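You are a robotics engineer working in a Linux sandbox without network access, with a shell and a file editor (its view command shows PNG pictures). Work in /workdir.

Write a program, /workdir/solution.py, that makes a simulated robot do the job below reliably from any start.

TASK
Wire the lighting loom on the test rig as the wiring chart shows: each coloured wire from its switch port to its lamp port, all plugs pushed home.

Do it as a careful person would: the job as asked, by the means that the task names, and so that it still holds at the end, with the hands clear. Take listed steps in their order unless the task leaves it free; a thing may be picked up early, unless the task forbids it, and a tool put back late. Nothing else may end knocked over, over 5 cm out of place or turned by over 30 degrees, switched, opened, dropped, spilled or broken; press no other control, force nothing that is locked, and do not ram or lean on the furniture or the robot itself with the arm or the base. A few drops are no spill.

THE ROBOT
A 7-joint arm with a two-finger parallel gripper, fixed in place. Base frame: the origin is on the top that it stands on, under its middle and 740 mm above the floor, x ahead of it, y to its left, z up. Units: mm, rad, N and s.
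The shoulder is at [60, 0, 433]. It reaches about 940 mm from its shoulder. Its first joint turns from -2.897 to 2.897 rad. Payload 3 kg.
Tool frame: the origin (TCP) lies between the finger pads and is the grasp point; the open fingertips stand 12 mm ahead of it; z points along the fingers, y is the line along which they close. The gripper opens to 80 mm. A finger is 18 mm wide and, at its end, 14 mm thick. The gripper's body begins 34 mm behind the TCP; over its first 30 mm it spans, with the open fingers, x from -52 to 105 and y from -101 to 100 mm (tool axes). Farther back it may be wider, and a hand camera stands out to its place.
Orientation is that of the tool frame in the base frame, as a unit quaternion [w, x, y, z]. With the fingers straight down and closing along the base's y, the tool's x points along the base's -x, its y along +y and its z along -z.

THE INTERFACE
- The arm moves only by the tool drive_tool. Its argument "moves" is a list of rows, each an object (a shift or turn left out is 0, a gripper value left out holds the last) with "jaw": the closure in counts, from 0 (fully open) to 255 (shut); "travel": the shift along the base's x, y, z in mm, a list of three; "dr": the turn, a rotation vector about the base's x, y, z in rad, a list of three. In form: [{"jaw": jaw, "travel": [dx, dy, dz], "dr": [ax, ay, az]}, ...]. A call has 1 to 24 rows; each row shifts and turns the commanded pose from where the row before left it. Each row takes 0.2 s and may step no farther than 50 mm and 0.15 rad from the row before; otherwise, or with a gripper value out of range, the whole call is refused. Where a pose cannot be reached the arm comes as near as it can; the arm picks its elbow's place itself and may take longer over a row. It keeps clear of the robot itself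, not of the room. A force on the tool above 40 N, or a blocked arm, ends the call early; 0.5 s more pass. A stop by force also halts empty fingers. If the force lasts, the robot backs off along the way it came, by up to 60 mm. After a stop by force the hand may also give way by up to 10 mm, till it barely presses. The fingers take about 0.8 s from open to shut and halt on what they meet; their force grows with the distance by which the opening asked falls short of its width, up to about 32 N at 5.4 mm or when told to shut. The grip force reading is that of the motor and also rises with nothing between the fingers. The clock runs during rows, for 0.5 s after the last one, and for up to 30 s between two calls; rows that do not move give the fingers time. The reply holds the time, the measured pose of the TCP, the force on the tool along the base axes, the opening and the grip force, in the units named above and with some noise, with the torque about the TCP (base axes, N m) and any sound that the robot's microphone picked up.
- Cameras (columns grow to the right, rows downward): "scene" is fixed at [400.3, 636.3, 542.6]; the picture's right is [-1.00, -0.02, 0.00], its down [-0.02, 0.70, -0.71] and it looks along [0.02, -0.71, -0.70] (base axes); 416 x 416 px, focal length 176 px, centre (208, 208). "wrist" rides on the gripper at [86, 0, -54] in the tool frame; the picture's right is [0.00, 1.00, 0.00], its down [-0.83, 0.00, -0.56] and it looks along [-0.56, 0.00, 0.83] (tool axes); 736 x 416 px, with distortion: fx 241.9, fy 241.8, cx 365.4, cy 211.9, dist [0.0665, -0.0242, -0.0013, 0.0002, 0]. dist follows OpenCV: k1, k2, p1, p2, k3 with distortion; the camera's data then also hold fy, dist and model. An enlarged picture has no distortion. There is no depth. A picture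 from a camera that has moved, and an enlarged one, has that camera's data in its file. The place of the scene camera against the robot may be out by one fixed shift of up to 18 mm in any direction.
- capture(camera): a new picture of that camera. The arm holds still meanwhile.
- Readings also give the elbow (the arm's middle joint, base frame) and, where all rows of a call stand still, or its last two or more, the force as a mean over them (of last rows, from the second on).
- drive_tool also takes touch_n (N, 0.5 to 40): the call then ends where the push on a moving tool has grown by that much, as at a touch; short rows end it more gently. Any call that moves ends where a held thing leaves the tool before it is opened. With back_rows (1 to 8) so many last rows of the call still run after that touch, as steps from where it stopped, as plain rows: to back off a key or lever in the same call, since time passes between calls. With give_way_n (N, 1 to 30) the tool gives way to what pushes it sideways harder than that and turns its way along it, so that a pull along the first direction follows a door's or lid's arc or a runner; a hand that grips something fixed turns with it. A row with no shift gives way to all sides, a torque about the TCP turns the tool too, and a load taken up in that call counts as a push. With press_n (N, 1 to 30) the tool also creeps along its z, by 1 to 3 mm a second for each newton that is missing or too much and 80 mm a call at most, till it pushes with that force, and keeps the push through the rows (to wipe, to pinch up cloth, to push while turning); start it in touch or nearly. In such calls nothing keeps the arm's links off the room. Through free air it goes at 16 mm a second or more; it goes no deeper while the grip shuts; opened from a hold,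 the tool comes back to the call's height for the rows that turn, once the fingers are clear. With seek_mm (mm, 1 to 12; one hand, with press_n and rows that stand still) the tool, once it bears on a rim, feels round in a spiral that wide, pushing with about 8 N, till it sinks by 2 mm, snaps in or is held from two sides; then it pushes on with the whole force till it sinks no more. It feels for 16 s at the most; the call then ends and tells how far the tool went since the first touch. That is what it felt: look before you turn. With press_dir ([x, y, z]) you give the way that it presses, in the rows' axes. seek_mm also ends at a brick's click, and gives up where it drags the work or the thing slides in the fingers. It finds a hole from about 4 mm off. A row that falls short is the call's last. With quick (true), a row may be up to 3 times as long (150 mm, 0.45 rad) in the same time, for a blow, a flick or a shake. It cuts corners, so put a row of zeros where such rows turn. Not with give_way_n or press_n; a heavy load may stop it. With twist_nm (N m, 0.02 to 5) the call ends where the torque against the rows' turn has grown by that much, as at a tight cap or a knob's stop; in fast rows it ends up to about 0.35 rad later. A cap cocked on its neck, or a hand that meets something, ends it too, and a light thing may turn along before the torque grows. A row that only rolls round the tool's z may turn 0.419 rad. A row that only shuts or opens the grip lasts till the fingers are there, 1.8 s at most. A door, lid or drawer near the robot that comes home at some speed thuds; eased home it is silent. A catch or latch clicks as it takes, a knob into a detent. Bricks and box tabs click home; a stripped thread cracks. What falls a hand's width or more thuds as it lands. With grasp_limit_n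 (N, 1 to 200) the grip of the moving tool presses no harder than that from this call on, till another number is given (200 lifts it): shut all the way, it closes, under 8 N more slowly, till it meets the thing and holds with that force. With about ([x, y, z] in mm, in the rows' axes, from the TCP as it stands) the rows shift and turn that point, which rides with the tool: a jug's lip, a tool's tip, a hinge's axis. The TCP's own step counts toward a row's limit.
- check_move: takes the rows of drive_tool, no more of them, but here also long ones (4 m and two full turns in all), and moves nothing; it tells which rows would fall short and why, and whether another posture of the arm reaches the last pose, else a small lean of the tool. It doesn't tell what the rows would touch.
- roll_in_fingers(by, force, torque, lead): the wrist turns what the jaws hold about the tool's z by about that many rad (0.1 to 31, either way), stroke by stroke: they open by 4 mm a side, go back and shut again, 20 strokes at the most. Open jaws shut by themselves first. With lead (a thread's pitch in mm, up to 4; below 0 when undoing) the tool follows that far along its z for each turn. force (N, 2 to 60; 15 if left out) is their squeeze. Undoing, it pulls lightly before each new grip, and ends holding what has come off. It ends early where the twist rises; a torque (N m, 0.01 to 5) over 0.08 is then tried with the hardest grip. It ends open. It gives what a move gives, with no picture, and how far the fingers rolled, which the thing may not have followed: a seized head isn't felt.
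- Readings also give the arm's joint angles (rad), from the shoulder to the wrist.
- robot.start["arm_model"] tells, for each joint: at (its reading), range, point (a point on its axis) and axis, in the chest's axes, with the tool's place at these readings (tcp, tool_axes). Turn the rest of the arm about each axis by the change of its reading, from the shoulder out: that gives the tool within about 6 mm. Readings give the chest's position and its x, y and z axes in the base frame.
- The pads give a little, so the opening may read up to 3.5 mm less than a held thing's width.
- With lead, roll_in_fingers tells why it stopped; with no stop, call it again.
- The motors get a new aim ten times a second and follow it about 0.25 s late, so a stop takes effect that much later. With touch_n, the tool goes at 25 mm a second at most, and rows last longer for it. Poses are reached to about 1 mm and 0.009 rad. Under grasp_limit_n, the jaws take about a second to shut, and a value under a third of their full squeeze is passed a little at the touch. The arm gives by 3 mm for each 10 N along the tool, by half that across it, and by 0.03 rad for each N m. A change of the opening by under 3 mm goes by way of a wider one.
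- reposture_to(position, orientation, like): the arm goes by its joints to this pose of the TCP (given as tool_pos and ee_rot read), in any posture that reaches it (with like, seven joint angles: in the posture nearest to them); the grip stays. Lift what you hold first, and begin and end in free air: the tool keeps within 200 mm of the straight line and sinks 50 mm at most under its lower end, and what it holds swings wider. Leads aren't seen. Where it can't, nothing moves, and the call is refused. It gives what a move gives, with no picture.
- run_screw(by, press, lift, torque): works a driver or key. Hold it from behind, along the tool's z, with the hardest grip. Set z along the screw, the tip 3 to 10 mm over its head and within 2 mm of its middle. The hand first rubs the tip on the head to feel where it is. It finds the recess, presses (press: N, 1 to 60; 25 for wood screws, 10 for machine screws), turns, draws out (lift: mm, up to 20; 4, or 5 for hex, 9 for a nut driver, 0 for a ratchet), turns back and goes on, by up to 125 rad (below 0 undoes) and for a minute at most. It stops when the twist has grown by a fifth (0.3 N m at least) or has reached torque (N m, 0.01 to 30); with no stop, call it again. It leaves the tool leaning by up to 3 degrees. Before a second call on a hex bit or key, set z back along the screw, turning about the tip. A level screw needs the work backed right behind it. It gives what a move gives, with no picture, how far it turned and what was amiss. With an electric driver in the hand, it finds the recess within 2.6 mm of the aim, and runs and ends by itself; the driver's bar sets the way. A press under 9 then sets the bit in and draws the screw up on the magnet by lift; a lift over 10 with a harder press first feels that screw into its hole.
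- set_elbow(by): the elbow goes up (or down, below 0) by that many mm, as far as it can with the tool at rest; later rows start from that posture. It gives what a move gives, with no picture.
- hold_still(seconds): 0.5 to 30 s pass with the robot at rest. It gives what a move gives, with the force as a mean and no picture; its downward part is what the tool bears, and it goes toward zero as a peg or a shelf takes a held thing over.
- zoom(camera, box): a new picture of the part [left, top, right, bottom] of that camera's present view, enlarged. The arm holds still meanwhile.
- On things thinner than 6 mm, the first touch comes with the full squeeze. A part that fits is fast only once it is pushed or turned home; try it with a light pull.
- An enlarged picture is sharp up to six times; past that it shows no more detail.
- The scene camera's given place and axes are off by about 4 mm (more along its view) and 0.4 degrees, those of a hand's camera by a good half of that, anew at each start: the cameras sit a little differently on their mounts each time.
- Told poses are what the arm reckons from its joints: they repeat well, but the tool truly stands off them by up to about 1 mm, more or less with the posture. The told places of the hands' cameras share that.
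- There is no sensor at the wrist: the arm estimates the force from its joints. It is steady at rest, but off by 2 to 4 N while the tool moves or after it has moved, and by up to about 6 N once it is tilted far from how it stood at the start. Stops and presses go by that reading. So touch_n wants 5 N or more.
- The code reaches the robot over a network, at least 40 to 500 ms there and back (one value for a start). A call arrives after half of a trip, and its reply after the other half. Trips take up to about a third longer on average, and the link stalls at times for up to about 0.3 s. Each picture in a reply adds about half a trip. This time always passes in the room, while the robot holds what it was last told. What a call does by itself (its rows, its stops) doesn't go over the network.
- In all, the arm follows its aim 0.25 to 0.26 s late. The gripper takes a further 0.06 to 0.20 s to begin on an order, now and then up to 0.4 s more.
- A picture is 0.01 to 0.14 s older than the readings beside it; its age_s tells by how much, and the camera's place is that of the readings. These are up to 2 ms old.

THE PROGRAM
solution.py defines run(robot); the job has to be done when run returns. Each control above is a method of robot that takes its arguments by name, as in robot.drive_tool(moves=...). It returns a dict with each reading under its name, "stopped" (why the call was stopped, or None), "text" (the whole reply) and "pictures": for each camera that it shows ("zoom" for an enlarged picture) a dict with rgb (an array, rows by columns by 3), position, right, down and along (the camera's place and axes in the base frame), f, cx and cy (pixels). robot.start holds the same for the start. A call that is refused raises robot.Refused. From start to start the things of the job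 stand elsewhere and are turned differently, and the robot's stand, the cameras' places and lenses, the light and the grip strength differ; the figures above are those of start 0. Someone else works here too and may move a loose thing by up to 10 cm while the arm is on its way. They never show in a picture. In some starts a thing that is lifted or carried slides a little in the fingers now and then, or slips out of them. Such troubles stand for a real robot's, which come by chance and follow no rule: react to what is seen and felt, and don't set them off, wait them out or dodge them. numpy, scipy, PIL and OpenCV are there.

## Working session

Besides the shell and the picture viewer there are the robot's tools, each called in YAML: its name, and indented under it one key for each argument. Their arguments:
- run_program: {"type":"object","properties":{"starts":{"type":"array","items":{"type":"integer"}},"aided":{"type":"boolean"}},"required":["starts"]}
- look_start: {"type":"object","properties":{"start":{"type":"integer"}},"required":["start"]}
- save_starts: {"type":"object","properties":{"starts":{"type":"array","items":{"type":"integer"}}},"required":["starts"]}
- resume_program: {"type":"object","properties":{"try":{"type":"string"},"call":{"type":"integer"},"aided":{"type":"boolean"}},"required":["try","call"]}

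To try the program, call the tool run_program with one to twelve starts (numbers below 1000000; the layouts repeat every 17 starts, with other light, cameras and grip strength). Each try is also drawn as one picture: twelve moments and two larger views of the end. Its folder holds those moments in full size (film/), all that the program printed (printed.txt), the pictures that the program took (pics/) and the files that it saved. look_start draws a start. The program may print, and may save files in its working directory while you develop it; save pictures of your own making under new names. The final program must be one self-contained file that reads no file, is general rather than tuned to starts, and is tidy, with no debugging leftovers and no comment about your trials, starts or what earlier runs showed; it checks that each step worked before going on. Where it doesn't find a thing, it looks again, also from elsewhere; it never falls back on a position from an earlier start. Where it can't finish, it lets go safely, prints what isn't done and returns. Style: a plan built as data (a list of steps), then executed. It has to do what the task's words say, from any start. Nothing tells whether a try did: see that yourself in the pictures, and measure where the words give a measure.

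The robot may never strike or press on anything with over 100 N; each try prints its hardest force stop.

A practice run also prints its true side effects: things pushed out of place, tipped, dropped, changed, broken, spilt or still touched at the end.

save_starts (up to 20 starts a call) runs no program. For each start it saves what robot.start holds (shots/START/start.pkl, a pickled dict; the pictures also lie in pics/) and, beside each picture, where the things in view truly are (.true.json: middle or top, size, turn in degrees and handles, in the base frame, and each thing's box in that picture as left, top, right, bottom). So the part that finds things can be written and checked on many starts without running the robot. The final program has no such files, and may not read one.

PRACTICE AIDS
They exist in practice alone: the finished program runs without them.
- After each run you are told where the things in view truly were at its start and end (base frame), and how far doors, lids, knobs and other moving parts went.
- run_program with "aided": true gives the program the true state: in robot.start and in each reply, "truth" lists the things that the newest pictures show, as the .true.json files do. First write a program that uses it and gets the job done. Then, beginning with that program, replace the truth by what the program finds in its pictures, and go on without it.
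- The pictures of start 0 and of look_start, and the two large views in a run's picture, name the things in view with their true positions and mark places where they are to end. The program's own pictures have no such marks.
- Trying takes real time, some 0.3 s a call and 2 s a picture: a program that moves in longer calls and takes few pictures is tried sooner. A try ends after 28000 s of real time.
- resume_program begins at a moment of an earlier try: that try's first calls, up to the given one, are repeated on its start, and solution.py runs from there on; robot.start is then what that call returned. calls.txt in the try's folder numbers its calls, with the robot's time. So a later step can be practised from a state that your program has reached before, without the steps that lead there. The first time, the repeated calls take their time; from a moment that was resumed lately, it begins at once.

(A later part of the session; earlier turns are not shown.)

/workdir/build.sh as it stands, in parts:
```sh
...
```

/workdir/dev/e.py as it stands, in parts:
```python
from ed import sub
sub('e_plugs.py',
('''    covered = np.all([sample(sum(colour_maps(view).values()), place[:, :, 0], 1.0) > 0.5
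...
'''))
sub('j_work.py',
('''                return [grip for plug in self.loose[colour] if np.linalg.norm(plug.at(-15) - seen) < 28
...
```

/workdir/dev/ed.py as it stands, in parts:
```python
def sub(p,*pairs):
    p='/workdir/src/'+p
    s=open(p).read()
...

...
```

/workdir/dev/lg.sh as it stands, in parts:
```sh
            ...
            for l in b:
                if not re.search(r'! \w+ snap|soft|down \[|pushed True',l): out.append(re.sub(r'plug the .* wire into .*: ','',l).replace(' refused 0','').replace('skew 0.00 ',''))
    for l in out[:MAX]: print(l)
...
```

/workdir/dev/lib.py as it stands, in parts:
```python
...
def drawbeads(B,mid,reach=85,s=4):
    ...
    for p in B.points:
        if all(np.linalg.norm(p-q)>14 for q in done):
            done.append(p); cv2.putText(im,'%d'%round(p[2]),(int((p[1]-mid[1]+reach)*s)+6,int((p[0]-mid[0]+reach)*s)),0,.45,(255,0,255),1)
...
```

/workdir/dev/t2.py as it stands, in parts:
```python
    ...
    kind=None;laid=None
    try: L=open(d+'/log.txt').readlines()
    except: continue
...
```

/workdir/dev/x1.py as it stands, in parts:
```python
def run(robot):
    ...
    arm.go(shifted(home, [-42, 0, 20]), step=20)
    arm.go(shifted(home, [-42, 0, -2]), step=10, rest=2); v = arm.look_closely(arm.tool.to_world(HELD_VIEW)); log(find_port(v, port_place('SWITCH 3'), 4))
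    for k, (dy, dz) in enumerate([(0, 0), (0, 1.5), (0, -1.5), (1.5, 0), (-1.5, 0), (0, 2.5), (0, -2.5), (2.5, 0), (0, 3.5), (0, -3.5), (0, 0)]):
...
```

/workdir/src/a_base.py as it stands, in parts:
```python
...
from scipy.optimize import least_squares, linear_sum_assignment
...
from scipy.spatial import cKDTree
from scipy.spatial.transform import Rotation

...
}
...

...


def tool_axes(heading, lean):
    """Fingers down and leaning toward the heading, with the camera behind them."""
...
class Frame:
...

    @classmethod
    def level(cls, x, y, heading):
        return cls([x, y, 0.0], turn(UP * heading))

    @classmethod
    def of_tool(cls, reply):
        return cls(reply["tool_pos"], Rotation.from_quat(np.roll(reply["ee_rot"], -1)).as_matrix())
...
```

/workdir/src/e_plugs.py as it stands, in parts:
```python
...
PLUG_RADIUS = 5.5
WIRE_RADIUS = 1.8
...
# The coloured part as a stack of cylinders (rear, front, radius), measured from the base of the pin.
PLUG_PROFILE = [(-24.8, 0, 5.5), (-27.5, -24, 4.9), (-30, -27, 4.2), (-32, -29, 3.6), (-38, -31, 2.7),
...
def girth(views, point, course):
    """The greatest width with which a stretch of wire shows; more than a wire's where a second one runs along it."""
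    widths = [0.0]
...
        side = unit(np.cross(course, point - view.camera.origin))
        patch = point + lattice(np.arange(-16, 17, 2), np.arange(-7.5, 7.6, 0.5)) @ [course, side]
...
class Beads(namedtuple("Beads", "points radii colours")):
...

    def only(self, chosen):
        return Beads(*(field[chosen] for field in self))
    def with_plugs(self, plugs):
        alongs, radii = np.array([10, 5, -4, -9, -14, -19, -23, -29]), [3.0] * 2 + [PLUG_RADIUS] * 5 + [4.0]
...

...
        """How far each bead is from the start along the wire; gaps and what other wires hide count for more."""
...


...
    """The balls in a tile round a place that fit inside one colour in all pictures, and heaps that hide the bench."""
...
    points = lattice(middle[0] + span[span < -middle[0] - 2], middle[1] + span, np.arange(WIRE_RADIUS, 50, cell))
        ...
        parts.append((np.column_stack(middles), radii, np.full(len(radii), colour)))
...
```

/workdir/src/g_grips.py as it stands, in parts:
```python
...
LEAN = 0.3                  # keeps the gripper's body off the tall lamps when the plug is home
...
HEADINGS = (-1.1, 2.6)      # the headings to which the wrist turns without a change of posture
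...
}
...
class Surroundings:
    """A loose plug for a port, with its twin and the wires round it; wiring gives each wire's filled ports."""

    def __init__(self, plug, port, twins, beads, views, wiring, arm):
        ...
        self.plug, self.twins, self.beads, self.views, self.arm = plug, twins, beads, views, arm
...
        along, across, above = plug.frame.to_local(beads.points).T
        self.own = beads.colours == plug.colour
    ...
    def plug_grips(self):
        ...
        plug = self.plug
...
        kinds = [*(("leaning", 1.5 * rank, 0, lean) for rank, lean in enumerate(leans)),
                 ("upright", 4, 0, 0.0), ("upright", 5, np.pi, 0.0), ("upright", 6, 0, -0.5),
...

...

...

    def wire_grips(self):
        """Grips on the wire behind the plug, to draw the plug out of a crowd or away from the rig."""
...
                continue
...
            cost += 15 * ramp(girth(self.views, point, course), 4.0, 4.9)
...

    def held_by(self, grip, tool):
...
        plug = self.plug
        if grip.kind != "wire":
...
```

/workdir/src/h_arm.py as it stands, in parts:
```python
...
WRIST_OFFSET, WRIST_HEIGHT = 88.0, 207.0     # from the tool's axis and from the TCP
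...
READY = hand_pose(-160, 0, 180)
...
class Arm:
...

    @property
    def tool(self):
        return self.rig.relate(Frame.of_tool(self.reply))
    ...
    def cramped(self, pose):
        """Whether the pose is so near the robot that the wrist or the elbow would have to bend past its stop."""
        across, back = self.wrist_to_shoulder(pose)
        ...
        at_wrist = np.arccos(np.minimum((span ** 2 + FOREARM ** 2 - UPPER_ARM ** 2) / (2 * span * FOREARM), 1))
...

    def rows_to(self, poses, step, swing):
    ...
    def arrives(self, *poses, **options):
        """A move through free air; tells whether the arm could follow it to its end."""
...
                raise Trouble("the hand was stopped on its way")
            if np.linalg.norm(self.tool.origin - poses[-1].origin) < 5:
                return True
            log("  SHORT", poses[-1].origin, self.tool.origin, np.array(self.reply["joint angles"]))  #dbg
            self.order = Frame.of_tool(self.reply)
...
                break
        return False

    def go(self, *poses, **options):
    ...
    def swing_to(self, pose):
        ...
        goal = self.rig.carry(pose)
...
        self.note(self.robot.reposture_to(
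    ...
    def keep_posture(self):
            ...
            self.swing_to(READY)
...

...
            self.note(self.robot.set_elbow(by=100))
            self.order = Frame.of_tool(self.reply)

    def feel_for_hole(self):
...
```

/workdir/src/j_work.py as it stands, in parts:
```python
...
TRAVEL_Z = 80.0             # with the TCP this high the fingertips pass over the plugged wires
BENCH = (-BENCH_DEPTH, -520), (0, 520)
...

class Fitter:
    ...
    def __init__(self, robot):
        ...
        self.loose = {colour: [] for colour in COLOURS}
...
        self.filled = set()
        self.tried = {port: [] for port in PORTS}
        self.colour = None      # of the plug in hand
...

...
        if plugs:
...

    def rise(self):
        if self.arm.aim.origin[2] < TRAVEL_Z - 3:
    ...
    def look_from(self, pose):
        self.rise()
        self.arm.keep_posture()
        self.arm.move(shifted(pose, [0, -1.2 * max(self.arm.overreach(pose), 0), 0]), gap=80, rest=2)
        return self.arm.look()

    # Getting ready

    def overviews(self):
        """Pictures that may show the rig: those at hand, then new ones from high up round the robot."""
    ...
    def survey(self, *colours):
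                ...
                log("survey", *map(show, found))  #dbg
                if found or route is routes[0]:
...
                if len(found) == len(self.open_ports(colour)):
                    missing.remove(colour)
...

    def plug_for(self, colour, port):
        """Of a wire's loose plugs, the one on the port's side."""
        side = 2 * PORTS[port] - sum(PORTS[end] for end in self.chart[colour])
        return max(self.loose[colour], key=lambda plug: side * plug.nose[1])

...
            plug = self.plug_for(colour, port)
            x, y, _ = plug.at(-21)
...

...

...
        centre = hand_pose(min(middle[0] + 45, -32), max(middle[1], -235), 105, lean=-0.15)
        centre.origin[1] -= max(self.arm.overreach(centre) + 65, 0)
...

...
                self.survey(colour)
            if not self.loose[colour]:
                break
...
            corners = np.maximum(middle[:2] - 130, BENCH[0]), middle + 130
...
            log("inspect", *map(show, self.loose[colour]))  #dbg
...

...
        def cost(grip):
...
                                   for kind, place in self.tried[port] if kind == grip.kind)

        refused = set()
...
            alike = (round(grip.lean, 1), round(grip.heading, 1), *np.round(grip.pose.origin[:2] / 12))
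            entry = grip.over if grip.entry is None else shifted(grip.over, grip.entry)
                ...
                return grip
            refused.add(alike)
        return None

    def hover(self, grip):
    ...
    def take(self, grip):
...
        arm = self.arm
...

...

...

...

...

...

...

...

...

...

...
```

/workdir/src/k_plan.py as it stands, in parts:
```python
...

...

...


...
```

View /tmp/a.png

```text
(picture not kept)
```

```bash
cd /workdir; cp -r src /tmp/src_020; cd dev; python3 - <<'P'
from ed import sub
import re
def between(p,a,b,new):
    p='/workdir/src/'+p; s=open(p).read(); i=s.index(a); j=s.index(b,i) if b else len(s)
    open(p,'w').write(s[:i]+new+s[j:])
open('ed.py','a').write('''
def between(p,a,b,new):
    p='/workdir/src/'+p; s=open(p).read(); i=s.index(a); j=s.index(b,i) if b else len(s)
    open(p,'w').write(s[:i]+new+s[j:])
''') if 'between' not in open('ed.py').read() else None

sub('a_base.py',("from scipy.spatial.transform import Rotation","from scipy.sparse import coo_matrix, csgraph\nfrom scipy.spatial import cKDTree\nfrom scipy.spatial.transform import Rotation"),
("def tool_axes(heading, lean):","def heading_of(vector):\n    return np.arctan2(vector[1], vector[0])\n\n\ndef tool_axes(heading, lean):"))

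sub('e_plugs.py',("""    widths = [0.0]
    for view in views:
""","""    widths = [0.0]
    for view in sorted(views, key=lambda view: np.linalg.norm((view.camera.origin - point)[:2]))[:3]:
"""),
("""        return Beads(*map(np.concatenate, zip(self, *((plug.at(alongs), radii, ["plug"] * 8) for plug in plugs))))
""","""        return Beads.joined([self, *((plug.at(alongs), radii, ["plug"] * 8) for plug in plugs)])

    def along_wire(self, colour, start):
        \"\"\"How far each bead is from the start along the wire; gaps and what other wires hide count for more.\"\"\"
        own, count = self.colours == colour, len(self.points)
        first, second = cKDTree(self.points).query_pairs(22, output_type="ndarray").T
        steps = np.linalg.norm(self.points[first] - self.points[second], axis=1)
        steps = steps * np.where(own[first] & own[second], 1, 2.5) + 0.2 * np.maximum(steps - 7, 0) ** 2
        leaps = 3.5 * np.linalg.norm(self.points - start, axis=1)
        links = np.r_[first, np.full(count, count)], np.r_[second, np.arange(count)]
        return csgraph.dijkstra(coo_matrix((np.r_[steps, leaps], links), (count + 1,) * 2), False, count)[:count]
"""),
("""    def only(self, chosen):""","""    @classmethod
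    def joined(cls, parts):
        return cls(*map(np.concatenate, zip(*parts)))

    def only(self, chosen):"""),
("def find_beads(views, middle, reach=85.0, cell=1.5):","def find_beads(views, middle, cell=1.5):"),
('"""The balls round a place that fit','"""The balls in a tile round a place that fit'),
("inside one colour in all the pictures, and heaps that hide the bench.","inside one colour in all pictures, and heaps that hide the bench."),
("span = np.arange(-reach, reach, cell)","span = np.arange(-TILE / 2, TILE / 2, cell)"),
("    return Beads(*map(np.concatenate, zip(*parts)))\n\n\n","    return Beads.joined(parts)\n\n\n"),
("WIRE_RADIUS = 1.8\n","WIRE_RADIUS = 1.8\nTILE = 170.0\n"))

sub('g_grips.py',
('''LEAST_LEANS = {port: 0.0 if "SWITCH" in port else 0.1 if "INDICATOR" in port else LEAN for port in PORTS}''',
 '''LEANS = {port: (LEAN, 0.0) if "SWITCH" in port else (0.1, LEAN) if "INDICATOR" in port else (LEAN,) for port in PORTS}'''),
('''wiring lists the filled ports of each wire."""''','''wiring gives each wire's filled ports."""'''),
('''        self.least_lean = LEAST_LEANS[port]
        self.rigid = lattice(np.arange(-46, 0, 8), [PORTS[port] for port in sum(wiring, [])], [PORT_Z]).reshape(-1, 3)
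        self.spans = np.reshape([list(map(port_place, ports)) for ports in wiring if len(ports) == 2], (-1, 2, 3))
''','''        self.leans = LEANS[port]
        ends = {colour: [port_place(end) for end in ports] for colour, ports in wiring.items()}
        self.anchors = ends[plug.colour]
        self.rigid = np.reshape([end - [x, 0, 0] for end in sum(ends.values(), []) for x in range(6, 47, 8)], (-1, 3))
        self.spans = np.reshape([pair for pair in ends.values() if len(pair) == 2], (-1, 2, 3))
'''),
('''        leans = np.unique(np.clip(np.array([LEAN, self.least_lean]) + plug.pitch, 0.0, 0.36))[::-1]
''','''        leans = np.clip(np.add(self.leans, plug.pitch), 0.0, 0.36)
'''))
between('g_grips.py','    def wire_path(self):',None,'''    def wire_spots(self):
        """Points on the plug's half of its wire, each with the wire's course there."""
        plug, beads = self.plug, self.beads
        chosen = self.own & (beads.radii < 3) & ~self.itself
        wire, from_plug = beads.points[chosen], beads.along_wire(plug.colour, plug.at(-42))
        for tail in [twin.at(-42) for twin in self.twins] + [end - [42, 0, 0] for end in self.anchors]:
            chosen &= from_plug < beads.along_wire(plug.colour, tail) + 60
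        left = beads.points[chosen & (beads.points[:, 2] < 32)]
        left = left[np.argsort(left[:, 2])]
        while len(left):
            distances = np.linalg.norm(wire - left[0], axis=1)
            stretch = wire[distances < 10]
            if np.ptp(stretch[:, :2], axis=0).max() > 7:
                course = np.linalg.svd((stretch - stretch.mean(0)) * [1, 1, 0])[2][0]
                yield wire[distances < 4].mean(0), course
            left = left[np.linalg.norm((left - left[0])[:, :2], axis=1) > 8]

    def slack(self, grip_place, places):
        """How much farther from the wire's plugged end than each of the places the gripped point may go."""
        tether = WIRE_LENGTH - 60 - np.linalg.norm(grip_place - self.plug.nose)
        return np.min([tether - np.linalg.norm(places - end, axis=-1) for end in self.anchors] or [np.inf], axis=0)

    def wire_grips(self):
        """Grips on the wire behind the plug, to draw the plug out of a crowd or away from the rig."""
        for point, course in self.wire_spots():
            length = np.linalg.norm(point - self.plug.nose)
            if not 46 < length < 260:
                continue
            offsets = self.beads.points - point
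            itself = self.own & (np.abs(np.cross(offsets, course)[:, 2]) < 5) & (self.beads.radii < 3)
            cost = 6.5 + 0.015 * length + 0.2 * max(point[2] - 15, 0) + 10 * ramp(-self.slack(point, point), -60, 0)
            cost += 15 * ramp(girth(self.views, point, course), 4.0, 4.9)
            for flip, lean, skew in itertools.product((0, np.pi), (0.0, 0.35, -0.5), (0, 0.4, -0.4, 0.75, -0.75)):
                heading = wrap(heading_of(course) + flip + skew)
                yield self.grip("wire", cost + 10 * abs(lean) + 8 * abs(skew) + 0.3 * abs(heading), point, heading,
                                lean, 12 + 18 * abs(skew), ~itself)

    def held_by(self, grip, tool):
        """The plug's pose in the tool's frame, once the fingers have squared it."""
        plug = self.plug
        if grip.kind != "wire":
            heading = grip.heading + np.pi * (np.cos(plug.heading - grip.heading) < 0)
            nose = tool.origin + (plug.nose - tool.origin) @ ahead(plug.heading) * ahead(heading)
            plug = plug._replace(nose=np.r_[nose[:2], plug.nose[2]], heading=heading)
        return tool.relate(plug.frame)

    def strain(self, start, ends):
        """How much nearer to taut a plugged wire gets if it is drawn along from the start to each of the ends."""
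        before, after = (np.linalg.norm(at[..., None, None, :] - self.spans, axis=-1).sum(-1) for at in (start, ends))
        return ((after - np.maximum(before, WIRE_LENGTH - 80)) * (before < WIRE_LENGTH)).max(1, initial=0)

    def laying_costs(self, grip, middles, pointing, hands):
        """The cost of leaving the plug at each of the middles, pointing that way, with the hand at its place for it."""
        others = self.beads.only(~self.itself & ~self.trailing)
        offset = np.abs((others.points - middles[:, None]) @ turn(UP * pointing))
        crowding = others.radii + np.minimum(34 - offset[..., 0], 30 - offset[..., 1])
        follows = (others.colours == self.plug.colour) & (grip.kind == "wire")
        costs = (crowding * np.where((others.points[:, 2] < 17) & ~follows, 1.0, 0.25)).max(1, initial=0)
        raised = others.points[(others.points[:, 2] > 12) & ~follows]
        costs += 0.4 * np.maximum(ploughing(raised, self.way_out(grip, 0 * UP)[-1].origin, hands.origin) - 10, 0)
        for leeway in ([5, 10, 8], [-5, -8, 8]):
            costs += 30 * ~self.hand_fits(middles + leeway, tool_axes(0.7 * pointing, self.leans[0]), 20)
        return np.where(self.hand_fits(hands.origin, hands.axes, 20), costs, 1000)

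    def free_place(self, grip, held):
        """A pose of the hand that lays the held plug, turned toward the rig, where there is room beside it."""
        pointing = heading_of(grip.pose.carry(held).axes[:, 0])
        heading = np.clip(grip.heading - pointing, -0.6, 2.9)
        axes, pointing = tool_axes(heading, grip.lean), pointing + heading - grip.heading
        span = np.arange(-96, 97, 6)
        start = self.plug.at(-15)
        middles = np.clip(start + lattice(span, span, [0]).reshape(-1, 3), [-260, -280, 0], [-75, 300, 0])
        middles[:, 2] = PLUG_RADIUS + 1
        places = middles - axes @ held.to_world([-15, 0, 0])
        places[:, 2] = np.maximum(places[:, 2], tip_drop(grip.lean) + 4.5)
        costs = self.laying_costs(grip, middles, pointing, Frame(places, axes))
        costs += 0.07 * np.linalg.norm(middles - start, axis=1) + 0.12 * self.strain(grip.pose.origin, places)
        for twin in self.twins:
            before, after = twin.frame.to_local(start)[1], twin.frame.to_local(middles)[:, 1]
            costs += 12 * ramp(-np.sign(before) * after, -30, 0)
        return Frame(places[costs.argmin()], axes) if costs.min() < 1000 else grip.pose

    def pull(self, grip):
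        """A pose of the hand that draws the plug by its wire to where there is room beside it."""
        start = np.r_[self.plug.at(-15)[:2], PLUG_RADIUS + 1]
        chord = (grip.pose.origin - start)[:2]
        lengths = np.arange(40, 170, 6)
        least, pose = 1000, grip.pose
        for swing in np.arange(-0.9, 0.91, 0.15):
            way = ahead(heading_of(chord) + swing)
            middles = start + np.outer(lengths, way)
            places = middles + np.linalg.norm(chord) * way
            places[:, 2] = tip_drop(grip.lean) + 5
            axes = tool_axes(np.clip(grip.heading + swing, *HEADINGS), grip.lean)
            costs = self.laying_costs(grip, middles, heading_of(-way), Frame(places, axes))
            costs += 0.04 * lengths + 10 * swing ** 2 + 0.03 * self.strain(start, middles)
            costs += np.maximum(-self.slack(grip.pose.origin, places), 0) + np.maximum(-370 - places[:, 0], 0)
            if costs.min() < least:
                least, pose = costs.min(), Frame(places[costs.argmin()], axes)
        return pose


''')

sub('h_arm.py',("BACK_BEND = 0.35                             # how far the forearm may lean out over the tool's axis",
"BACK_BEND = 0.3                              # how far the forearm may lean out over the tool's axis"),
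("UPPER_ARM, FOREARM, FULL_STRETCH = 326.6, 392.8, 712.0","UPPER_ARM, FOREARM = 326.6, 392.8\nFULL_FOLD, FULL_STRETCH = 228.0, 712.0       # from the shoulder to the wrist"),
("that the wrist would have to bend past its stop","that the wrist or the elbow would have to bend past its stop"),
("        return at_wrist - np.arctan2(across, back) > BACK_BEND\n",
"""        sideways = unit((pose.origin - self.rig.to_local(self.shoulder)) * [1, 1, 0]) @ np.cross(UP, pose.axes[:, 2])
        return (at_wrist - np.arctan2(across, back) + sideways ** 2 > BACK_BEND) | (span < FULL_FOLD)
"""),
("""        if not self.move(*poses, **options):
            raise Trouble("the hand was stopped on its way")
        if np.linalg.norm(self.tool.origin - poses[-1].origin) < 5:
            return True
        log("  SHORT", poses[-1].origin, self.tool.origin, np.array(self.reply["joint angles"]))  #dbg
        self.order = Frame.of_tool(self.reply)
        return False
""","""        for way in (poses, poses[-1:]):
            if not self.move(*way, **options):
                raise Trouble("the hand was stopped on its way")
            if np.linalg.norm(self.tool.origin - poses[-1].origin) < 5:
                return True
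            log("  SHORT", poses[-1].origin, self.tool.origin, np.array(self.reply["joint angles"]))  #dbg
            self.order = Frame.of_tool(self.reply)
            if np.linalg.norm(self.force) > 9:
                break
        return False
"""),
("bearing = np.arctan2(*(goal.origin - self.shoulder)[1::-1])","bearing = heading_of(goal.origin - self.shoulder)"),
("""        elif abs(twist) > 0.4 and bend < 0.3:
            self.note(self.robot.set_elbow(by=100))
            self.order = Frame.of_tool(self.reply)
""","""        elif bend < 0.3:
            self.raise_elbow()

    def raise_elbow(self):
        if abs(self.reply["joint angles"][2]) > 0.4:
            self.note(self.robot.set_elbow(by=100))
            self.order = Frame.of_tool(self.reply)
"""))

between('k_plan.py','def awkwardness','def hindrance','')
sub('k_plan.py',('"""A step for each open port, with the wires in an order that buries none of them under several others."""',
'"""A step for each wire that is left, in an order that buries none of them under several others."""'),
('''    plan = []
    for colour in min(itertools.permutations(colours), key=burial):
        ports = sorted(fitter.open_ports(colour), key=lambda port: awkwardness(fitter, colour, port))
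        plan += [Step(f"plug the {colour} wire into {port}", Fitter.connect, (colour, port), 5) for port in ports]
    return plan + [CHECK]
''','''    return [Step(f"lead the {colour} wire from {' to '.join(fitter.chart[colour])}", Fitter.connect, (colour,), 7)
            for colour in min(itertools.permutations(colours), key=burial)] + [CHECK]
'''))

sub('j_work.py',("HELD_VIEW = lattice([-22, 30], [-42, 42], [10])","PORT_VIEW = lattice([-70, 0], [-42, 42], [-12, 14])"),
("        self.filled = set()\n","        self.last_seen = {}\n        self.filled = set()\n"),
("""                if found or route is routes[0]:
                    self.loose[colour] = found
""","""                if found or route is routes[0]:
                    self.saw(colour, found)
"""),
("    def rise(self):","""    def saw(self, colour, plugs):
        self.loose[colour] = plugs
        if plugs:
            self.last_seen[colour] = plugs[-1]

    def rise(self):"""))
between('j_work.py','    def plug_for(self','    def choose_grip','''    def plug_for(self, colour, port):
        """Of a wire's loose plugs, the one on the port's side."""
        side = 2 * PORTS[port] - sum(PORTS[end] for end in self.chart[colour])
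        return max(self.loose[colour], key=lambda plug: side * plug.nose[1])

    def next_end(self, colour):
        """The port and the plug to do first: those with a short way, close to the rig and within easy reach."""
        def awkwardness(port):
            plug = self.plug_for(colour, port)
            x, y, _ = plug.at(-21)
            too_far = self.arm.overreach(hand_pose(x, y, 15, plug.heading + 0.45, LEAN)) > 0
            if too_far or self.arm.cramped(hand_pose(x, y, 14, plug.heading - 0.45, min(LEANS[port]))):
                return 300 + abs(y)
            return abs(PORTS[port] - y) - 15 * max(plug.nose[0] + 55, 0) + 15 * len(self.tried[port])

        port = min(self.open_ports(colour), key=awkwardness)
        return port, self.plug_for(colour, port)

    def look_round(self, middle):
        """Pictures of a place from three sides."""
        centre = hand_pose(min(middle[0] + 45, -32), max(middle[1], -235), 105, lean=-0.15)
        centre.origin[1] -= max(self.arm.overreach(centre) + 65, 0)
        return [self.look_from(shifted(centre, shift)) for shift in ([0, -60, 0], [-65, 0, 0], [0, 60, 0])]

    def inspect(self, colour):
        """The next port, its plug and close pictures of that; for a hidden plug, of where it was last seen."""
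        surveyed = False
        for _ in range(5):
            if not self.loose[colour] and not surveyed:
                surveyed = True
                self.survey(colour)
            if not self.loose[colour]:
                break
            middle = self.next_end(colour)[1].at(-15)
            views = self.look_round(middle)
            corners = np.maximum(middle[:2] - 130, BENCH[0]), middle + 130
            self.saw(colour, find_plugs(views, colour, *corners, len(self.open_ports(colour))))
            log("inspect", *map(show, self.loose[colour]))  #dbg
            if self.loose[colour] and np.linalg.norm(self.next_end(colour)[1].at(-15) - middle) < 48:
                return *self.next_end(colour), views
        if colour not in self.last_seen:
            raise Trouble(f"no loose {colour} plug was found")
        self.loose[colour] = []
        return self.open_ports(colour)[0], self.last_seen[colour], self.look_round(self.last_seen[colour].at(-15))

    def surroundings(self, plug, port, beads, views):
        twins = [other.settled() for other in self.loose[plug.colour] if other is not plug]
        wiring = {colour: self.filled.intersection(ends) for colour, ends in self.chart.items()}
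        return Surroundings(plug.settled(), port, twins, beads, views, wiring, self.arm)

    def find_grip(self, port, plug, views):
        """The best grip on the plug or a twin close by; where none is easy, also on the wire far behind them."""
        middle = np.minimum(plug.at(-35), [-80, np.inf, 0])
        beads = find_beads(views, middle)
        plugs = [other for other in self.loose[plug.colour] if np.linalg.norm(other.at(-15) - plug.at(-15)) < 28]
        grips = [grip for other in plugs for grip in self.surroundings(other, port, beads, views).plug_grips()]
        easy = self.choose_grip(grips, port, EASY_GRIP)
        if easy is not None:
            return easy
        y = np.clip(plug.at(-120)[1], -150, 180)
        wide = [self.look_from(hand_pose(x, y + dy, 115, lean=-0.5)) for x, dy in ((-145, 80), (-210, 0), (-145, -80))]
        tiles = [middle + [x * TILE, dy * TILE, 0] for x in (0, -1) for dy in (0, -1, 1) if x or dy]
        beads = Beads.joined([beads, *(find_beads(wide, tile) for tile in tiles)])
        beads = beads.only(beads.points[:, 0] > -BENCH_DEPTH)
        arounds = [self.surroundings(other, port, beads, views + wide) for other in plugs]
        grips = [grip for around in arounds for grip in (*around.plug_grips(), *around.sliding_grips())]
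        best = self.choose_grip([*grips, *self.surroundings(plug, port, beads, views + wide).wire_grips()], port)
        if best is None:
            raise Trouble(f"the {plug.colour} plug is out of reach")
        return best

''')
sub('j_work.py',('''    def choose_grip(self, grips, port):
        """The cheapest grip in reach; grips like those tried for this port already count as dearer."""
        def cost(grip):
            return grip.cost + sum(1.5 + 3 * (np.linalg.norm(grip.pose.origin - place) < 13)
                                   for kind, place in self.tried[port] if kind == grip.kind)

        refused = set()
        for grip in sorted(grips, key=cost):
''','''    def choose_grip(self, grips, port, dearest=np.inf):
        """The cheapest grip in reach, if any; grips like those tried for this port already count as dearer."""
        def cost(grip):
            return grip.cost + sum((kind != "leaning") + 4 * (np.linalg.norm(grip.pose.origin - place) < 13)
                                   for kind, place in self.tried[port] if kind == grip.kind)

        refused = set()
        for grip in sorted((grip for grip in grips if cost(grip) < dearest), key=cost):
'''),
('''            refused.add(alike)
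        raise Trouble("the plug is out of reach")
''','''            refused.add(alike)
        return None
'''),
("BENCH = (-BENCH_DEPTH, -520), (0, 520)\n","BENCH = (-BENCH_DEPTH, -520), (0, 520)\nEASY_GRIP = 7.0\n"),
('''        """Grips and lifts a little; tells whether the plug is held well enough to be pushed home."""''','''        """Grips, and lifts a little."""'''),
('''        return grip.kind == "leaning" and 9.3 < arm.opening < 11.2
''',''))
between('j_work.py','    def lay_down(self','    # Plugging it in','''    def holds_plug(self):
        return 9.3 < self.arm.opening < 11.2

    def set_down(self, pose):
        arm = self.arm
        arm.move(at_height(pose, max(arm.aim.origin[2], pose.origin[2] + 16)), shifted(pose, 12 * UP), step=8, rest=2)
        arm.move(pose, step=1.5, touch_n=7)

    def release(self):
        arm = self.arm
        arm.set_gap(max(arm.opening + 8, 14))
        self.saw(self.colour, [*self.loose[self.colour], Plug.lying(self.colour, arm.tool.carry(self.held))])
        log("  LAID", show(self.loose[self.colour][-1]), arm.tool.origin)  #dbg
        self.held = None
        self.rise()

    def regrip(self, port):
        """Takes the plug that was set down as its port needs it, with the fingers never letting it roll away."""
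        arm = self.arm
        plug, lean = Plug.lying(self.colour, arm.tool.carry(self.held)), LEANS[port][0]
        pose = hand_pose(*plug.at(-20)[:2], tip_drop(lean) + GRIP_HEIGHTS["leaning"].tips, plug.heading, lean)
        if not self.holds_plug() or pose.axes[:, 1] @ arm.tool.axes[:, 1] < 0 or not arm.reaches(pose):
            return False
        arm.set_gap(15.5)
        arm.move(shifted(pose, 3.3 * UP), step=3, swing=0.08, rest=2)
        view = arm.look()
        (seen,), likeness = fit_plugs([view], [plug])
        slip = plug.frame.to_local(view.on_level(view.project(seen.at(-27)), PLUG_RADIUS))[0] + 27
        log("  regrip", likeness, slip, show(seen))  #dbg
        if likeness > 0.6 and abs(slip) < 4.5:
            arm.move(pose, step=1.2, touch_n=6)
        down = arm.tool.origin[2] - pose.origin[2] < GRIP_HEIGHTS["leaning"].short
        if down:
            arm.shut()
        self.held = arm.tool.relate(plug.frame)
        self.held.origin[1] = 0
        return down and self.holds_plug()

    def fetch(self, colour):
        """Gets a plug into the fingers, first moving it to a free place if it lies in a crowd; gives its port."""
        self.colour = colour
        for _ in range(4):
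            port, plug, views = self.inspect(colour)
            grip = self.find_grip(port, plug, views)
            self.take(grip)
            self.saw(colour, grip.around.twins)
            if grip.kind == "leaning" and self.holds_plug():
                return port
            self.set_down(grip.around.pull(grip) if grip.kind == "wire" else grip.around.free_place(grip, self.held))
            if grip.kind != "wire" and self.regrip(port):
                return port
            self.release()
        raise Trouble(f"no good grip was had on the {colour} plug")

''')
sub('e_plugs.py',("""    @property
    def frame(self):""","""    @classmethod
    def lying(cls, colour, frame):
        return cls(colour, np.r_[frame.origin[:2], PLUG_RADIUS], heading_of(frame.axes[:, 0]), 0.0)

    @property
    def frame(self):"""))
sub('j_work.py',("""        self.rise()
        for roll in np.arange(0, 0.46, 0.05) if PORTS[port] > 0 else np.arange(0, -0.41, -0.1):
            home = Frame(port_place(port), turn([roll, 0, 0])).carry(held.inverse())
            front, beyond = shifted(home, [-standoff, -8, -3]), shifted(home, [6, -4, 0])
            if arm.overreach(beyond) < -12 + 15 * roll and arm.reaches(at_height(front, TRAVEL_Z), front, beyond):
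                above = at_height(shifted(home, [-standoff, 0, 0]), TRAVEL_Z)
                if arm.arrives(above, step=18) and (PORTS[port] > -220 or arm.reaches(front, beyond)):
""","""        near = PORTS[port] < -220
        self.rise()
        for roll in np.arange(0, 0.46, 0.05) if PORTS[port] > 0 else np.arange(0, -0.41, -0.1):
            home = Frame(port_place(port), turn([roll, 0, 0])).carry(held.inverse())
            front, beyond = shifted(home, [-standoff, -8, -3]), shifted(home, [6, -4, 0])
            above = at_height(shifted(home, [-standoff, 0, 0]), TRAVEL_Z)
            if arm.overreach(beyond) > -12 + 15 * roll or roll > -0.25 and (arm.cramped(front) or arm.cramped(above)):
                continue
            if near and arm.aim.origin[1] > -190:
                arm.move(shifted(above, [0, -190 - above.origin[1], 0]), step=18)
                arm.raise_elbow()
            if arm.reaches(at_height(front, TRAVEL_Z), front, beyond) and arm.arrives(above, step=12 if near else 18):
                if not near or arm.reaches(front, beyond):
"""),
("""    def connect(self, colour, port):
        arm = self.arm
        log("=====", colour, port, arm.reply["t"], np.array(arm.reply["joint angles"]))  #dbg
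        self.fetch(colour, port)
""","""    def plug_in(self, port):
        arm = self.arm
        log("  to", port)  #dbg
"""),
('raise Trouble(f"the {colour} plug has slipped")','raise Trouble(f"the {self.colour} plug has slipped")'),
("arm.look_closely(arm.tool.to_world(HELD_VIEW))","arm.look_closely(port_place(port) + PORT_VIEW)"),
("""        raise Trouble("the plug did not snap home")
""","""        raise Trouble("the plug did not snap home")

    def connect(self, colour):
        while self.open_ports(colour):
            log("=====", colour, self.arm.reply["t"], np.array(self.arm.reply["joint angles"]))  #dbg
            self.plug_in(self.fetch(colour))
"""),
("""                    self.filled.remove(port)
                    pops -= 1
""","""                    self.filled.remove(port)
                    self.saw(colour, [*self.loose[colour], Plug.lying(colour, Frame.level(-40, PORTS[port], 0))])
                    pops -= 1
"""),
("""            self.lay_down(hand_pose(min(x, -100), np.clip(y, -270, 170), 18, lean=0.25))
""","""            self.set_down(hand_pose(min(x, -100), np.clip(y, -250, 170), 18, lean=0.1))
            self.release()
"""))
P
cd ..; ./build.sh; grep -n -E '^ *[0-9]+' runs/020_start53/calls.txt | sed -n '1,3p' | cut -c1-150; cat > dev/callof.py <<'P'
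import sys,re,glob
for a in sys.argv[1:]:
    r,n=a.split('='); run,s=r.split(':')
    L=[l for l in open('/workdir/runs/%03d_start%s/calls.txt'%(int(run),s)) if re.search(r'capture|zoom',l) and 'scene' not in l]
    print(a,L[int(n)-1][:90].strip(), len(L), len(glob.glob('/workdir/runs/%03d_start%s/v*.pk'%(int(run),s))))
P
python3 dev/callof.py 20:53=61 20:54=141 20:59=44 20:52=57; cat dev/mkx.py
```

```text
1695 solution.py
1:1 1.4 s drive_tool
2:2 3.8 s drive_tool
3:3 5.7 s drive_tool
20:53=61 260 368.2 s capture 346 347
20:54=141 613 943.8 s capture 189 190
20:59=44 173 230.8 s capture 161 161
20:52=57 223 353.0 s capture 237 237
# usage: mkx.py RUN VIEW bodyfile  -> builds an experiment with the rig's frame of that run
from lib import *
v=loadv(sys.argv[1],int(sys.argv[2])); rig=v.base.inverse()
d=pickle.load(open(f'/workdir/shots/{int(sys.argv[1].split(":")[1])%17}/start.pkl','rb'))
cam=v.tool.relate(v.camera)
open('/workdir/dev/x.py','w').write(f'''
def run(robot):
    if "pictures" not in robot.start or "wrist" not in robot.start["pictures"]: robot.start["pictures"]=robot.capture(camera="wrist")["pictures"]
    robot.start.setdefault("arm_model",{{"point":[[60,0,0]]}}); robot.start.setdefault("chest position",[0,0,433])
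    f=Fitter(robot); arm=f.arm; arm.rig=Frame({rig.origin.tolist()},{rig.axes.tolist()})
    arm.mount=arm.tool_from_camera.carry(Frame({cam.origin.tolist()},{cam.axes.tolist()}))
'''+''.join('    '+l for l in open(sys.argv[3])))
os.system('/workdir/build.sh dev/x.py')
```

```bash
cd /workdir/dev; cat > mkr.py <<'P'
# usage: mkr.py RUN:START=VIEW:colour+colour ...  -> debug build that, when resumed at these views, goes on with these wires
from order import *
import re
cases={}
for a in sys.argv[1:]:
    r,rest=a.split('='); n,cols=rest.split(':'); n=int(n); d=rundir(r)
    v=loadv(r,n); rig=v.base.inverse(); cam=v.tool.relate(v.camera)
    L=[l for l in open(d+'/calls.txt') if re.search(r'capture|zoom',l)]
    call,t=L[n-1-(len(glob.glob(d+'/v*.pk'))-len(L))].split()[:2]
    filled=[]
    for l in open(d+'/log.txt'):
        if int(l[1:l.index(']')])>=n: break
        if '=====' in l or l.split()[1]=='to': port=([p for p in PORTS if p in l] or [None])[0]
        if 'pushed True' in l: filled.append(port)
    cases[float(t)]=(rig.origin.tolist(),rig.axes.tolist(),cam.origin.tolist(),cam.axes.tolist(),filled,cols.split('+'))
    print(d,'call',call,len(filled))
open('/workdir/dev/x.py','w').write(f'''
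_run=run
def run(robot):
    if robot.start["t"]<5: return _run(robot)
    C={cases!r}
    ro,ra,co,ca,filled,cols=C[min(C,key=lambda t:abs(t-robot.start["t"]))]
    if "pictures" not in robot.start or "wrist" not in robot.start["pictures"]: robot.start["pictures"]=robot.capture(camera="wrist")["pictures"]
    robot.start.update({{k:v for k,v in robot.hold_still(seconds=0.5).items() if k!="pictures"}})
    robot.start.setdefault("arm_model",{{"point":[[60,0,0]]}}); robot.start.setdefault("chest position",[0,0,433])
    f=Fitter(robot); arm=f.arm; arm.rig=Frame(ro,ra); arm.mount=arm.tool_from_camera.carry(Frame(co,ca)); f.chart={CH!r}; f.filled=set(filled)
    f.survey(*cols)
    for c in cols: execute(f,Step(c,Fitter.connect,(c,),3))
    print([(c,f.open_ports(c)) for c in cols], len(f.filled)-len(filled))
''')
os.system('/workdir/build.sh dev/x.py')
P
python3 mkr.py 20:53=61:yellow 20:54=109:red 20:59=48:yellow 20:52=57:green+yellow
cat > lv.sh <<'P'
#!/bin/bash
# verbose but trimmed log of a run folder: lv.sh FOLDERGLOB [from [to]]
awk -v a=${2:-0} -v b=${3:-9999} '{n=substr($1,2)+0} n>=a && n<=b' /workdir/runs/$1/log.txt | grep -v -E 'soft|check [A-Z]|  down|! [A-Z0-9a-z]+ snap' | sed -E 's/ +/ /g; s/\[ /[/g; s/ refused 0//; s/skew 0.00 //; s/(pushed True|shut [0-9.]+) .*/\1/; s/(===== [a-z]+).*/\1/; s/lead the .* (the|a|no) /\1 /; s/([0-9])\.( |\])/\1\2/g' | cut -c1-130
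P
chmod +x lv.sh
```

```text
1708 solution.py
/workdir/runs/020_start53 call 253 8
/workdir/runs/020_start54 call 472 11
/workdir/runs/020_start59 call 191 4
/workdir/runs/020_start52 call 223 4
```

resume_program:
  try: "runs/020_start53"
  call: 253

```text
start 53: the program crashed; ended at 375 s after 18 calls; force stops 0; side effects: none; picture: runs/021_start53/film.png
truly, at the start (base frame, mm): blue wire middle [591.0, 563.0, 2.0]; blue bullet plug middle [719.0, 521.0, 6.0], turned -118.0 degrees; blue bullet plug middle [699.0, 483.0, 6.0], turned -118.0 degrees; black wire middle [515.0, 460.0, 2.0]; black bullet plug middle [647.0, 430.0, 6.0], turned -112.0 degrees; black bullet plug middle [630.0, 392.0, 6.0], turned -111.0 degrees; white wire middle [460.0, 396.0, 4.0]; white bullet plug middle [590.0, 359.0, 6.0], turned -113.0 degrees; white bullet plug middle [571.0, 320.0, 6.0], turned -113.0 degrees; yellow wire middle [410.0, 425.0, 4.0]; yellow bullet plug middle [509.0, 323.0, 6.0], turned -139.0 degrees; yellow bullet plug middle [463.0, 311.0, 6.0], turned -142.0 degrees; green wire middle [395.0, 349.0, 3.0]; green bullet plug middle [460.0, 238.0, 6.0], turned -163.0 degrees; green bullet plug middle [426.0, 213.0, 6.0], turned -160.0 degrees; red wire middle [290.0, 280.0, 2.0]
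truly, at the end (base frame, mm): blue wire middle [591.0, 563.0, 2.0]; blue bullet plug middle [719.0, 521.0, 6.0], turned -118.0 degrees; blue bullet plug middle [699.0, 483.0, 6.0], turned -118.0 degrees; black wire middle [590.0, 465.0, 16.0]; black bullet plug middle [701.0, 395.0, 40.0], turned -135.0 degrees; black bullet plug middle [644.0, 338.0, 40.0], turned -135.0 degrees; white wire middle [548.0, 375.0, 24.0]; white bullet plug middle [729.0, 423.0, 40.0], turned -134.0 degrees; white bullet plug middle [560.0, 253.0, 40.0], turned -135.0 degrees; yellow wire middle [416.0, 395.0, 3.0]; yellow bullet plug middle [491.0, 282.0, 6.0], turned -144.0 degrees; yellow bullet plug middle [477.0, 282.0, 7.0], turned -144.0 degrees; green wire middle [397.0, 222.0, 20.0]; green bullet plug middle [531.0, 225.0, 40.0], turned -135.0 degrees; red wire middle [357.0, 229.0, 16.0]; red bullet plug middle [503.0, 197.0, 40.0], turned -135.0 degrees
Traceback (most recent call last):
  File "solution.py", line 1707, in run
    for c in cols: execute(f,Step(c,Fitter.connect,(c,),3))
                   ~~~~~~~^^^^^^^^^^^^^^^^^^^^^^^^^^^^^^^^^
  File "solution.py", line 1654, in execute
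    worked = attempt(fitter, step.title, step.action, *step.arguments)
  File "solution.py", line 1592, in attempt
    action(fitter, *arguments)
    ~~~~~~^^^^^^^^^^^^^^^^^^^^
  File "solution.py", line 1528, in connect
    self.plug_in(self.fetch(colour))
                 ~~~~~~~~~~^^^^^^^^
  File "solution.py", line 1437, in fetch
    grip = self.find_grip(port, plug, views)
  File "solution.py", line 1312, in find_grip
    easy = self.choose_grip(grips, port, EASY_GRIP)
  File "solution.py", line 1334, in choose_grip
    for grip in sorted((grip for grip in grips if cost(grip) < dearest), key=cost):
                ~~~~~~^^^^^^^^^^^^^^^^^^^^^^^^^^^^^^^^^^^^^^^^^^^^^^^^^^^^^^^^^^^^
  File "solution.py", line 1334, in <genexpr>
    for grip in sorted((grip for grip in grips if cost(grip) < dearest), key=cost):
                                                  ~~~~^^^^^^
  File "solution.py", line 1330, in cost
    return grip.cost + sum((kind != "leaning") + 4 * (np.linalg.norm(grip.pose.origin - place) < 13)
           ^^^^^^^^^
AttributeError: 'NoneType' object has no attribute 'cost'
```

```bash
cd /workdir; ls -d runs/02[1-9]*; dev/lv.sh '021*'
```

```text
runs/021_start53
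[5] survey yel(-79,-39,7.3 h-9 p-0.07) yel(-70,-30,7.5 h-10 p-0.08)
[5] ===== yellow
[8] inspect yel(-69,-30,7.7 h-9 p-0.09) yel(-78,-38,9.2 h-8 p-0.04)
```

```bash
cd /workdir/dev; python3 - <<'P'
from ed import sub
sub('j_work.py',("(grip for grip in grips if cost(grip) < dearest)","(grip for grip in grips if grip and cost(grip) < dearest)"))
P
cat > ft.py <<'P'
# ft.py RUN:START,lastNearView,firstWideView,colour,y,filledSuffix...  -> offline find_grip + placing
from order import *
import lib
def test(run,n,w,colour,ysel,filled=()):
    f=fitter(int(run.split(':')[1])); V=[loadv(run,k) for k in (n-2,n-1,n)]; W=[loadv(run,k) for k in (w,w+1,w+2)]
    it=iter(W); f.look_from=lambda pose: next(it); f.arm.reaches=lambda *a: True
    f.filled={q for q in PORTS if any(q.endswith(x) for x in filled)}
    mid=V[1].tool.origin+[20,0,0]
    f.saw(colour,find_plugs(V,colour,mid-150,mid+150,len(f.open_ports(colour)))); p=min(f.loose[colour],key=lambda p:abs(p.nose[1]-ysel))
    t=time.time(); g=f.find_grip(f.open_ports(colour)[-1],p,V); S=g.around; t1=time.time()
    h=S.held_by(g,g.pose); fp=S.pull(g) if g.kind=='wire' else S.free_place(g,h); e=fp.carry(h)
    print(run,n,show(p),'->',e.origin,'hand',fp.origin,'time %.1f %.1f'%(t1-t,time.time()-t1),len(S.beads.points))
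    c=[-175,p.at(-100)[1]]; R=195; im=drawbeads(S.beads,c,R,2); px=lambda q:(int((q[1]-c[1]+R)*2),int((q[0]-c[0]+R)*2))
    for q,d in S.wire_spots(): cv2.line(im,px(q-4*np.cross(d,UP)),px(q+4*np.cross(d,UP)),(0,255,255),1)
    for sg in (1,-1): cv2.polylines(im,[np.array([px(g.pose.origin+a*ahead(g.heading)+sg*b*aside(g.heading)) for a,b in((9,g.gap/2),(9,g.gap/2+14),(-9,g.gap/2+14),(-9,g.gap/2))])],True,(255,0,255),2)
    cv2.circle(im,px(e.to_world([-15,0,0])),9,(0,255,255),2); cv2.circle(im,px(fp.origin),9,(255,0,255),2)
    return im
if __name__=='__main__':
    ims=[]
    for a in sys.argv[1:]:
        r,n,w,c,y,*fl=a.split(','); ims.append(test(r,int(n),int(w),c,float(y),fl))
    sheet(ims,2 if len(ims)>1 else 1,'/tmp/a.png',['']*len(ims))
P
sed -i 's/np.linalg.norm(p-q)>14 for/np.linalg.norm(p-q)>64\/s for/' lib.py; python3 ft.py 21:53,8,2,yellow,-30,1,EARTH,4,LOW,5,LEFT,6,STOP
```

```text
grip wire cost 8.5 [-124.4    14.8    -5.77] skew 0.18 lean 0.00 12 None refused 0 
21:53 8 yel(-69,-30,7.7 h-9 p-0.09) -> [-174.7   -25.1    11.03] hand [-299.95  -27.08   17.  ] time 10.3 0.0 1591
```

View /tmp/a.png

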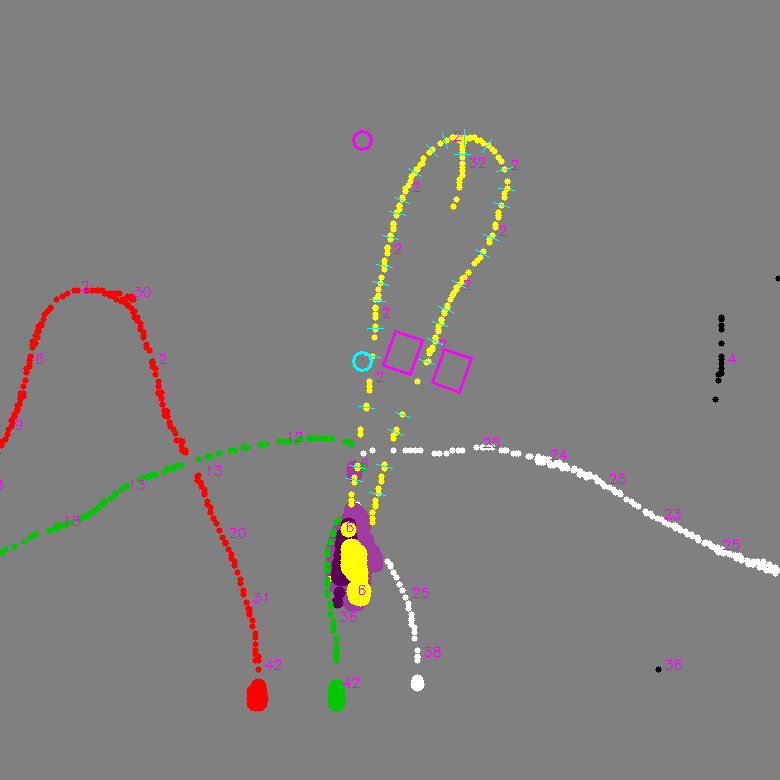

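```bash
cd /workdir/dev; python3 mkr.py 20:53=61:yellow 20:54=109:red 20:59=48:yellow 20:52=57:green+yellow >/dev/null
```

```text
(no output)
```

resume_program:
  try: "runs/020_start53"
  call: 253

```text
start 53: the program ran to its end; ended at 551 s after 126 calls; force stops 0; side effects: none; picture: runs/022_start53/film.png
truly, at the start (base frame, mm): blue wire middle [591.0, 563.0, 2.0]; blue bullet plug middle [719.0, 521.0, 6.0], turned -118.0 degrees; blue bullet plug middle [699.0, 483.0, 6.0], turned -118.0 degrees; black wire middle [515.0, 460.0, 2.0]; black bullet plug middle [647.0, 430.0, 6.0], turned -112.0 degrees; black bullet plug middle [630.0, 392.0, 6.0], turned -111.0 degrees; white wire middle [460.0, 396.0, 4.0]; white bullet plug middle [590.0, 359.0, 6.0], turned -113.0 degrees; white bullet plug middle [571.0, 320.0, 6.0], turned -113.0 degrees; yellow wire middle [410.0, 425.0, 4.0]; yellow bullet plug middle [509.0, 323.0, 6.0], turned -139.0 degrees; yellow bullet plug middle [463.0, 311.0, 6.0], turned -142.0 degrees; green wire middle [395.0, 349.0, 3.0]; green bullet plug middle [460.0, 238.0, 6.0], turned -163.0 degrees; green bullet plug middle [426.0, 213.0, 6.0], turned -160.0 degrees; red wire middle [290.0, 280.0, 2.0]
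truly, at the end (base frame, mm): blue wire middle [591.0, 563.0, 2.0]; blue bullet plug middle [719.0, 521.0, 6.0], turned -118.0 degrees; blue bullet plug middle [699.0, 483.0, 6.0], turned -118.0 degrees; black wire middle [591.0, 466.0, 16.0]; black bullet plug middle [701.0, 395.0, 40.0], turned -135.0 degrees; black bullet plug middle [644.0, 338.0, 40.0], turned -135.0 degrees; white wire middle [547.0, 385.0, 22.0]; white bullet plug middle [729.0, 423.0, 40.0], turned -134.0 degrees; white bullet plug middle [557.0, 256.0, 40.0], turned -135.0 degrees; yellow wire middle [436.0, 275.0, 23.0]; yellow bullet plug middle [422.0, 116.0, 40.0], turned -135.0 degrees; yellow bullet plug middle [588.0, 282.0, 40.0], turned -135.0 degrees; green wire middle [346.0, 240.0, 11.0]; green bullet plug middle [490.0, 302.0, 6.0], turned -130.0 degrees; red wire middle [357.0, 229.0, 16.0]; red bullet plug middle [394.0, 87.0, 40.0], turned -135.0 degrees
[('yellow', [])] 1
```

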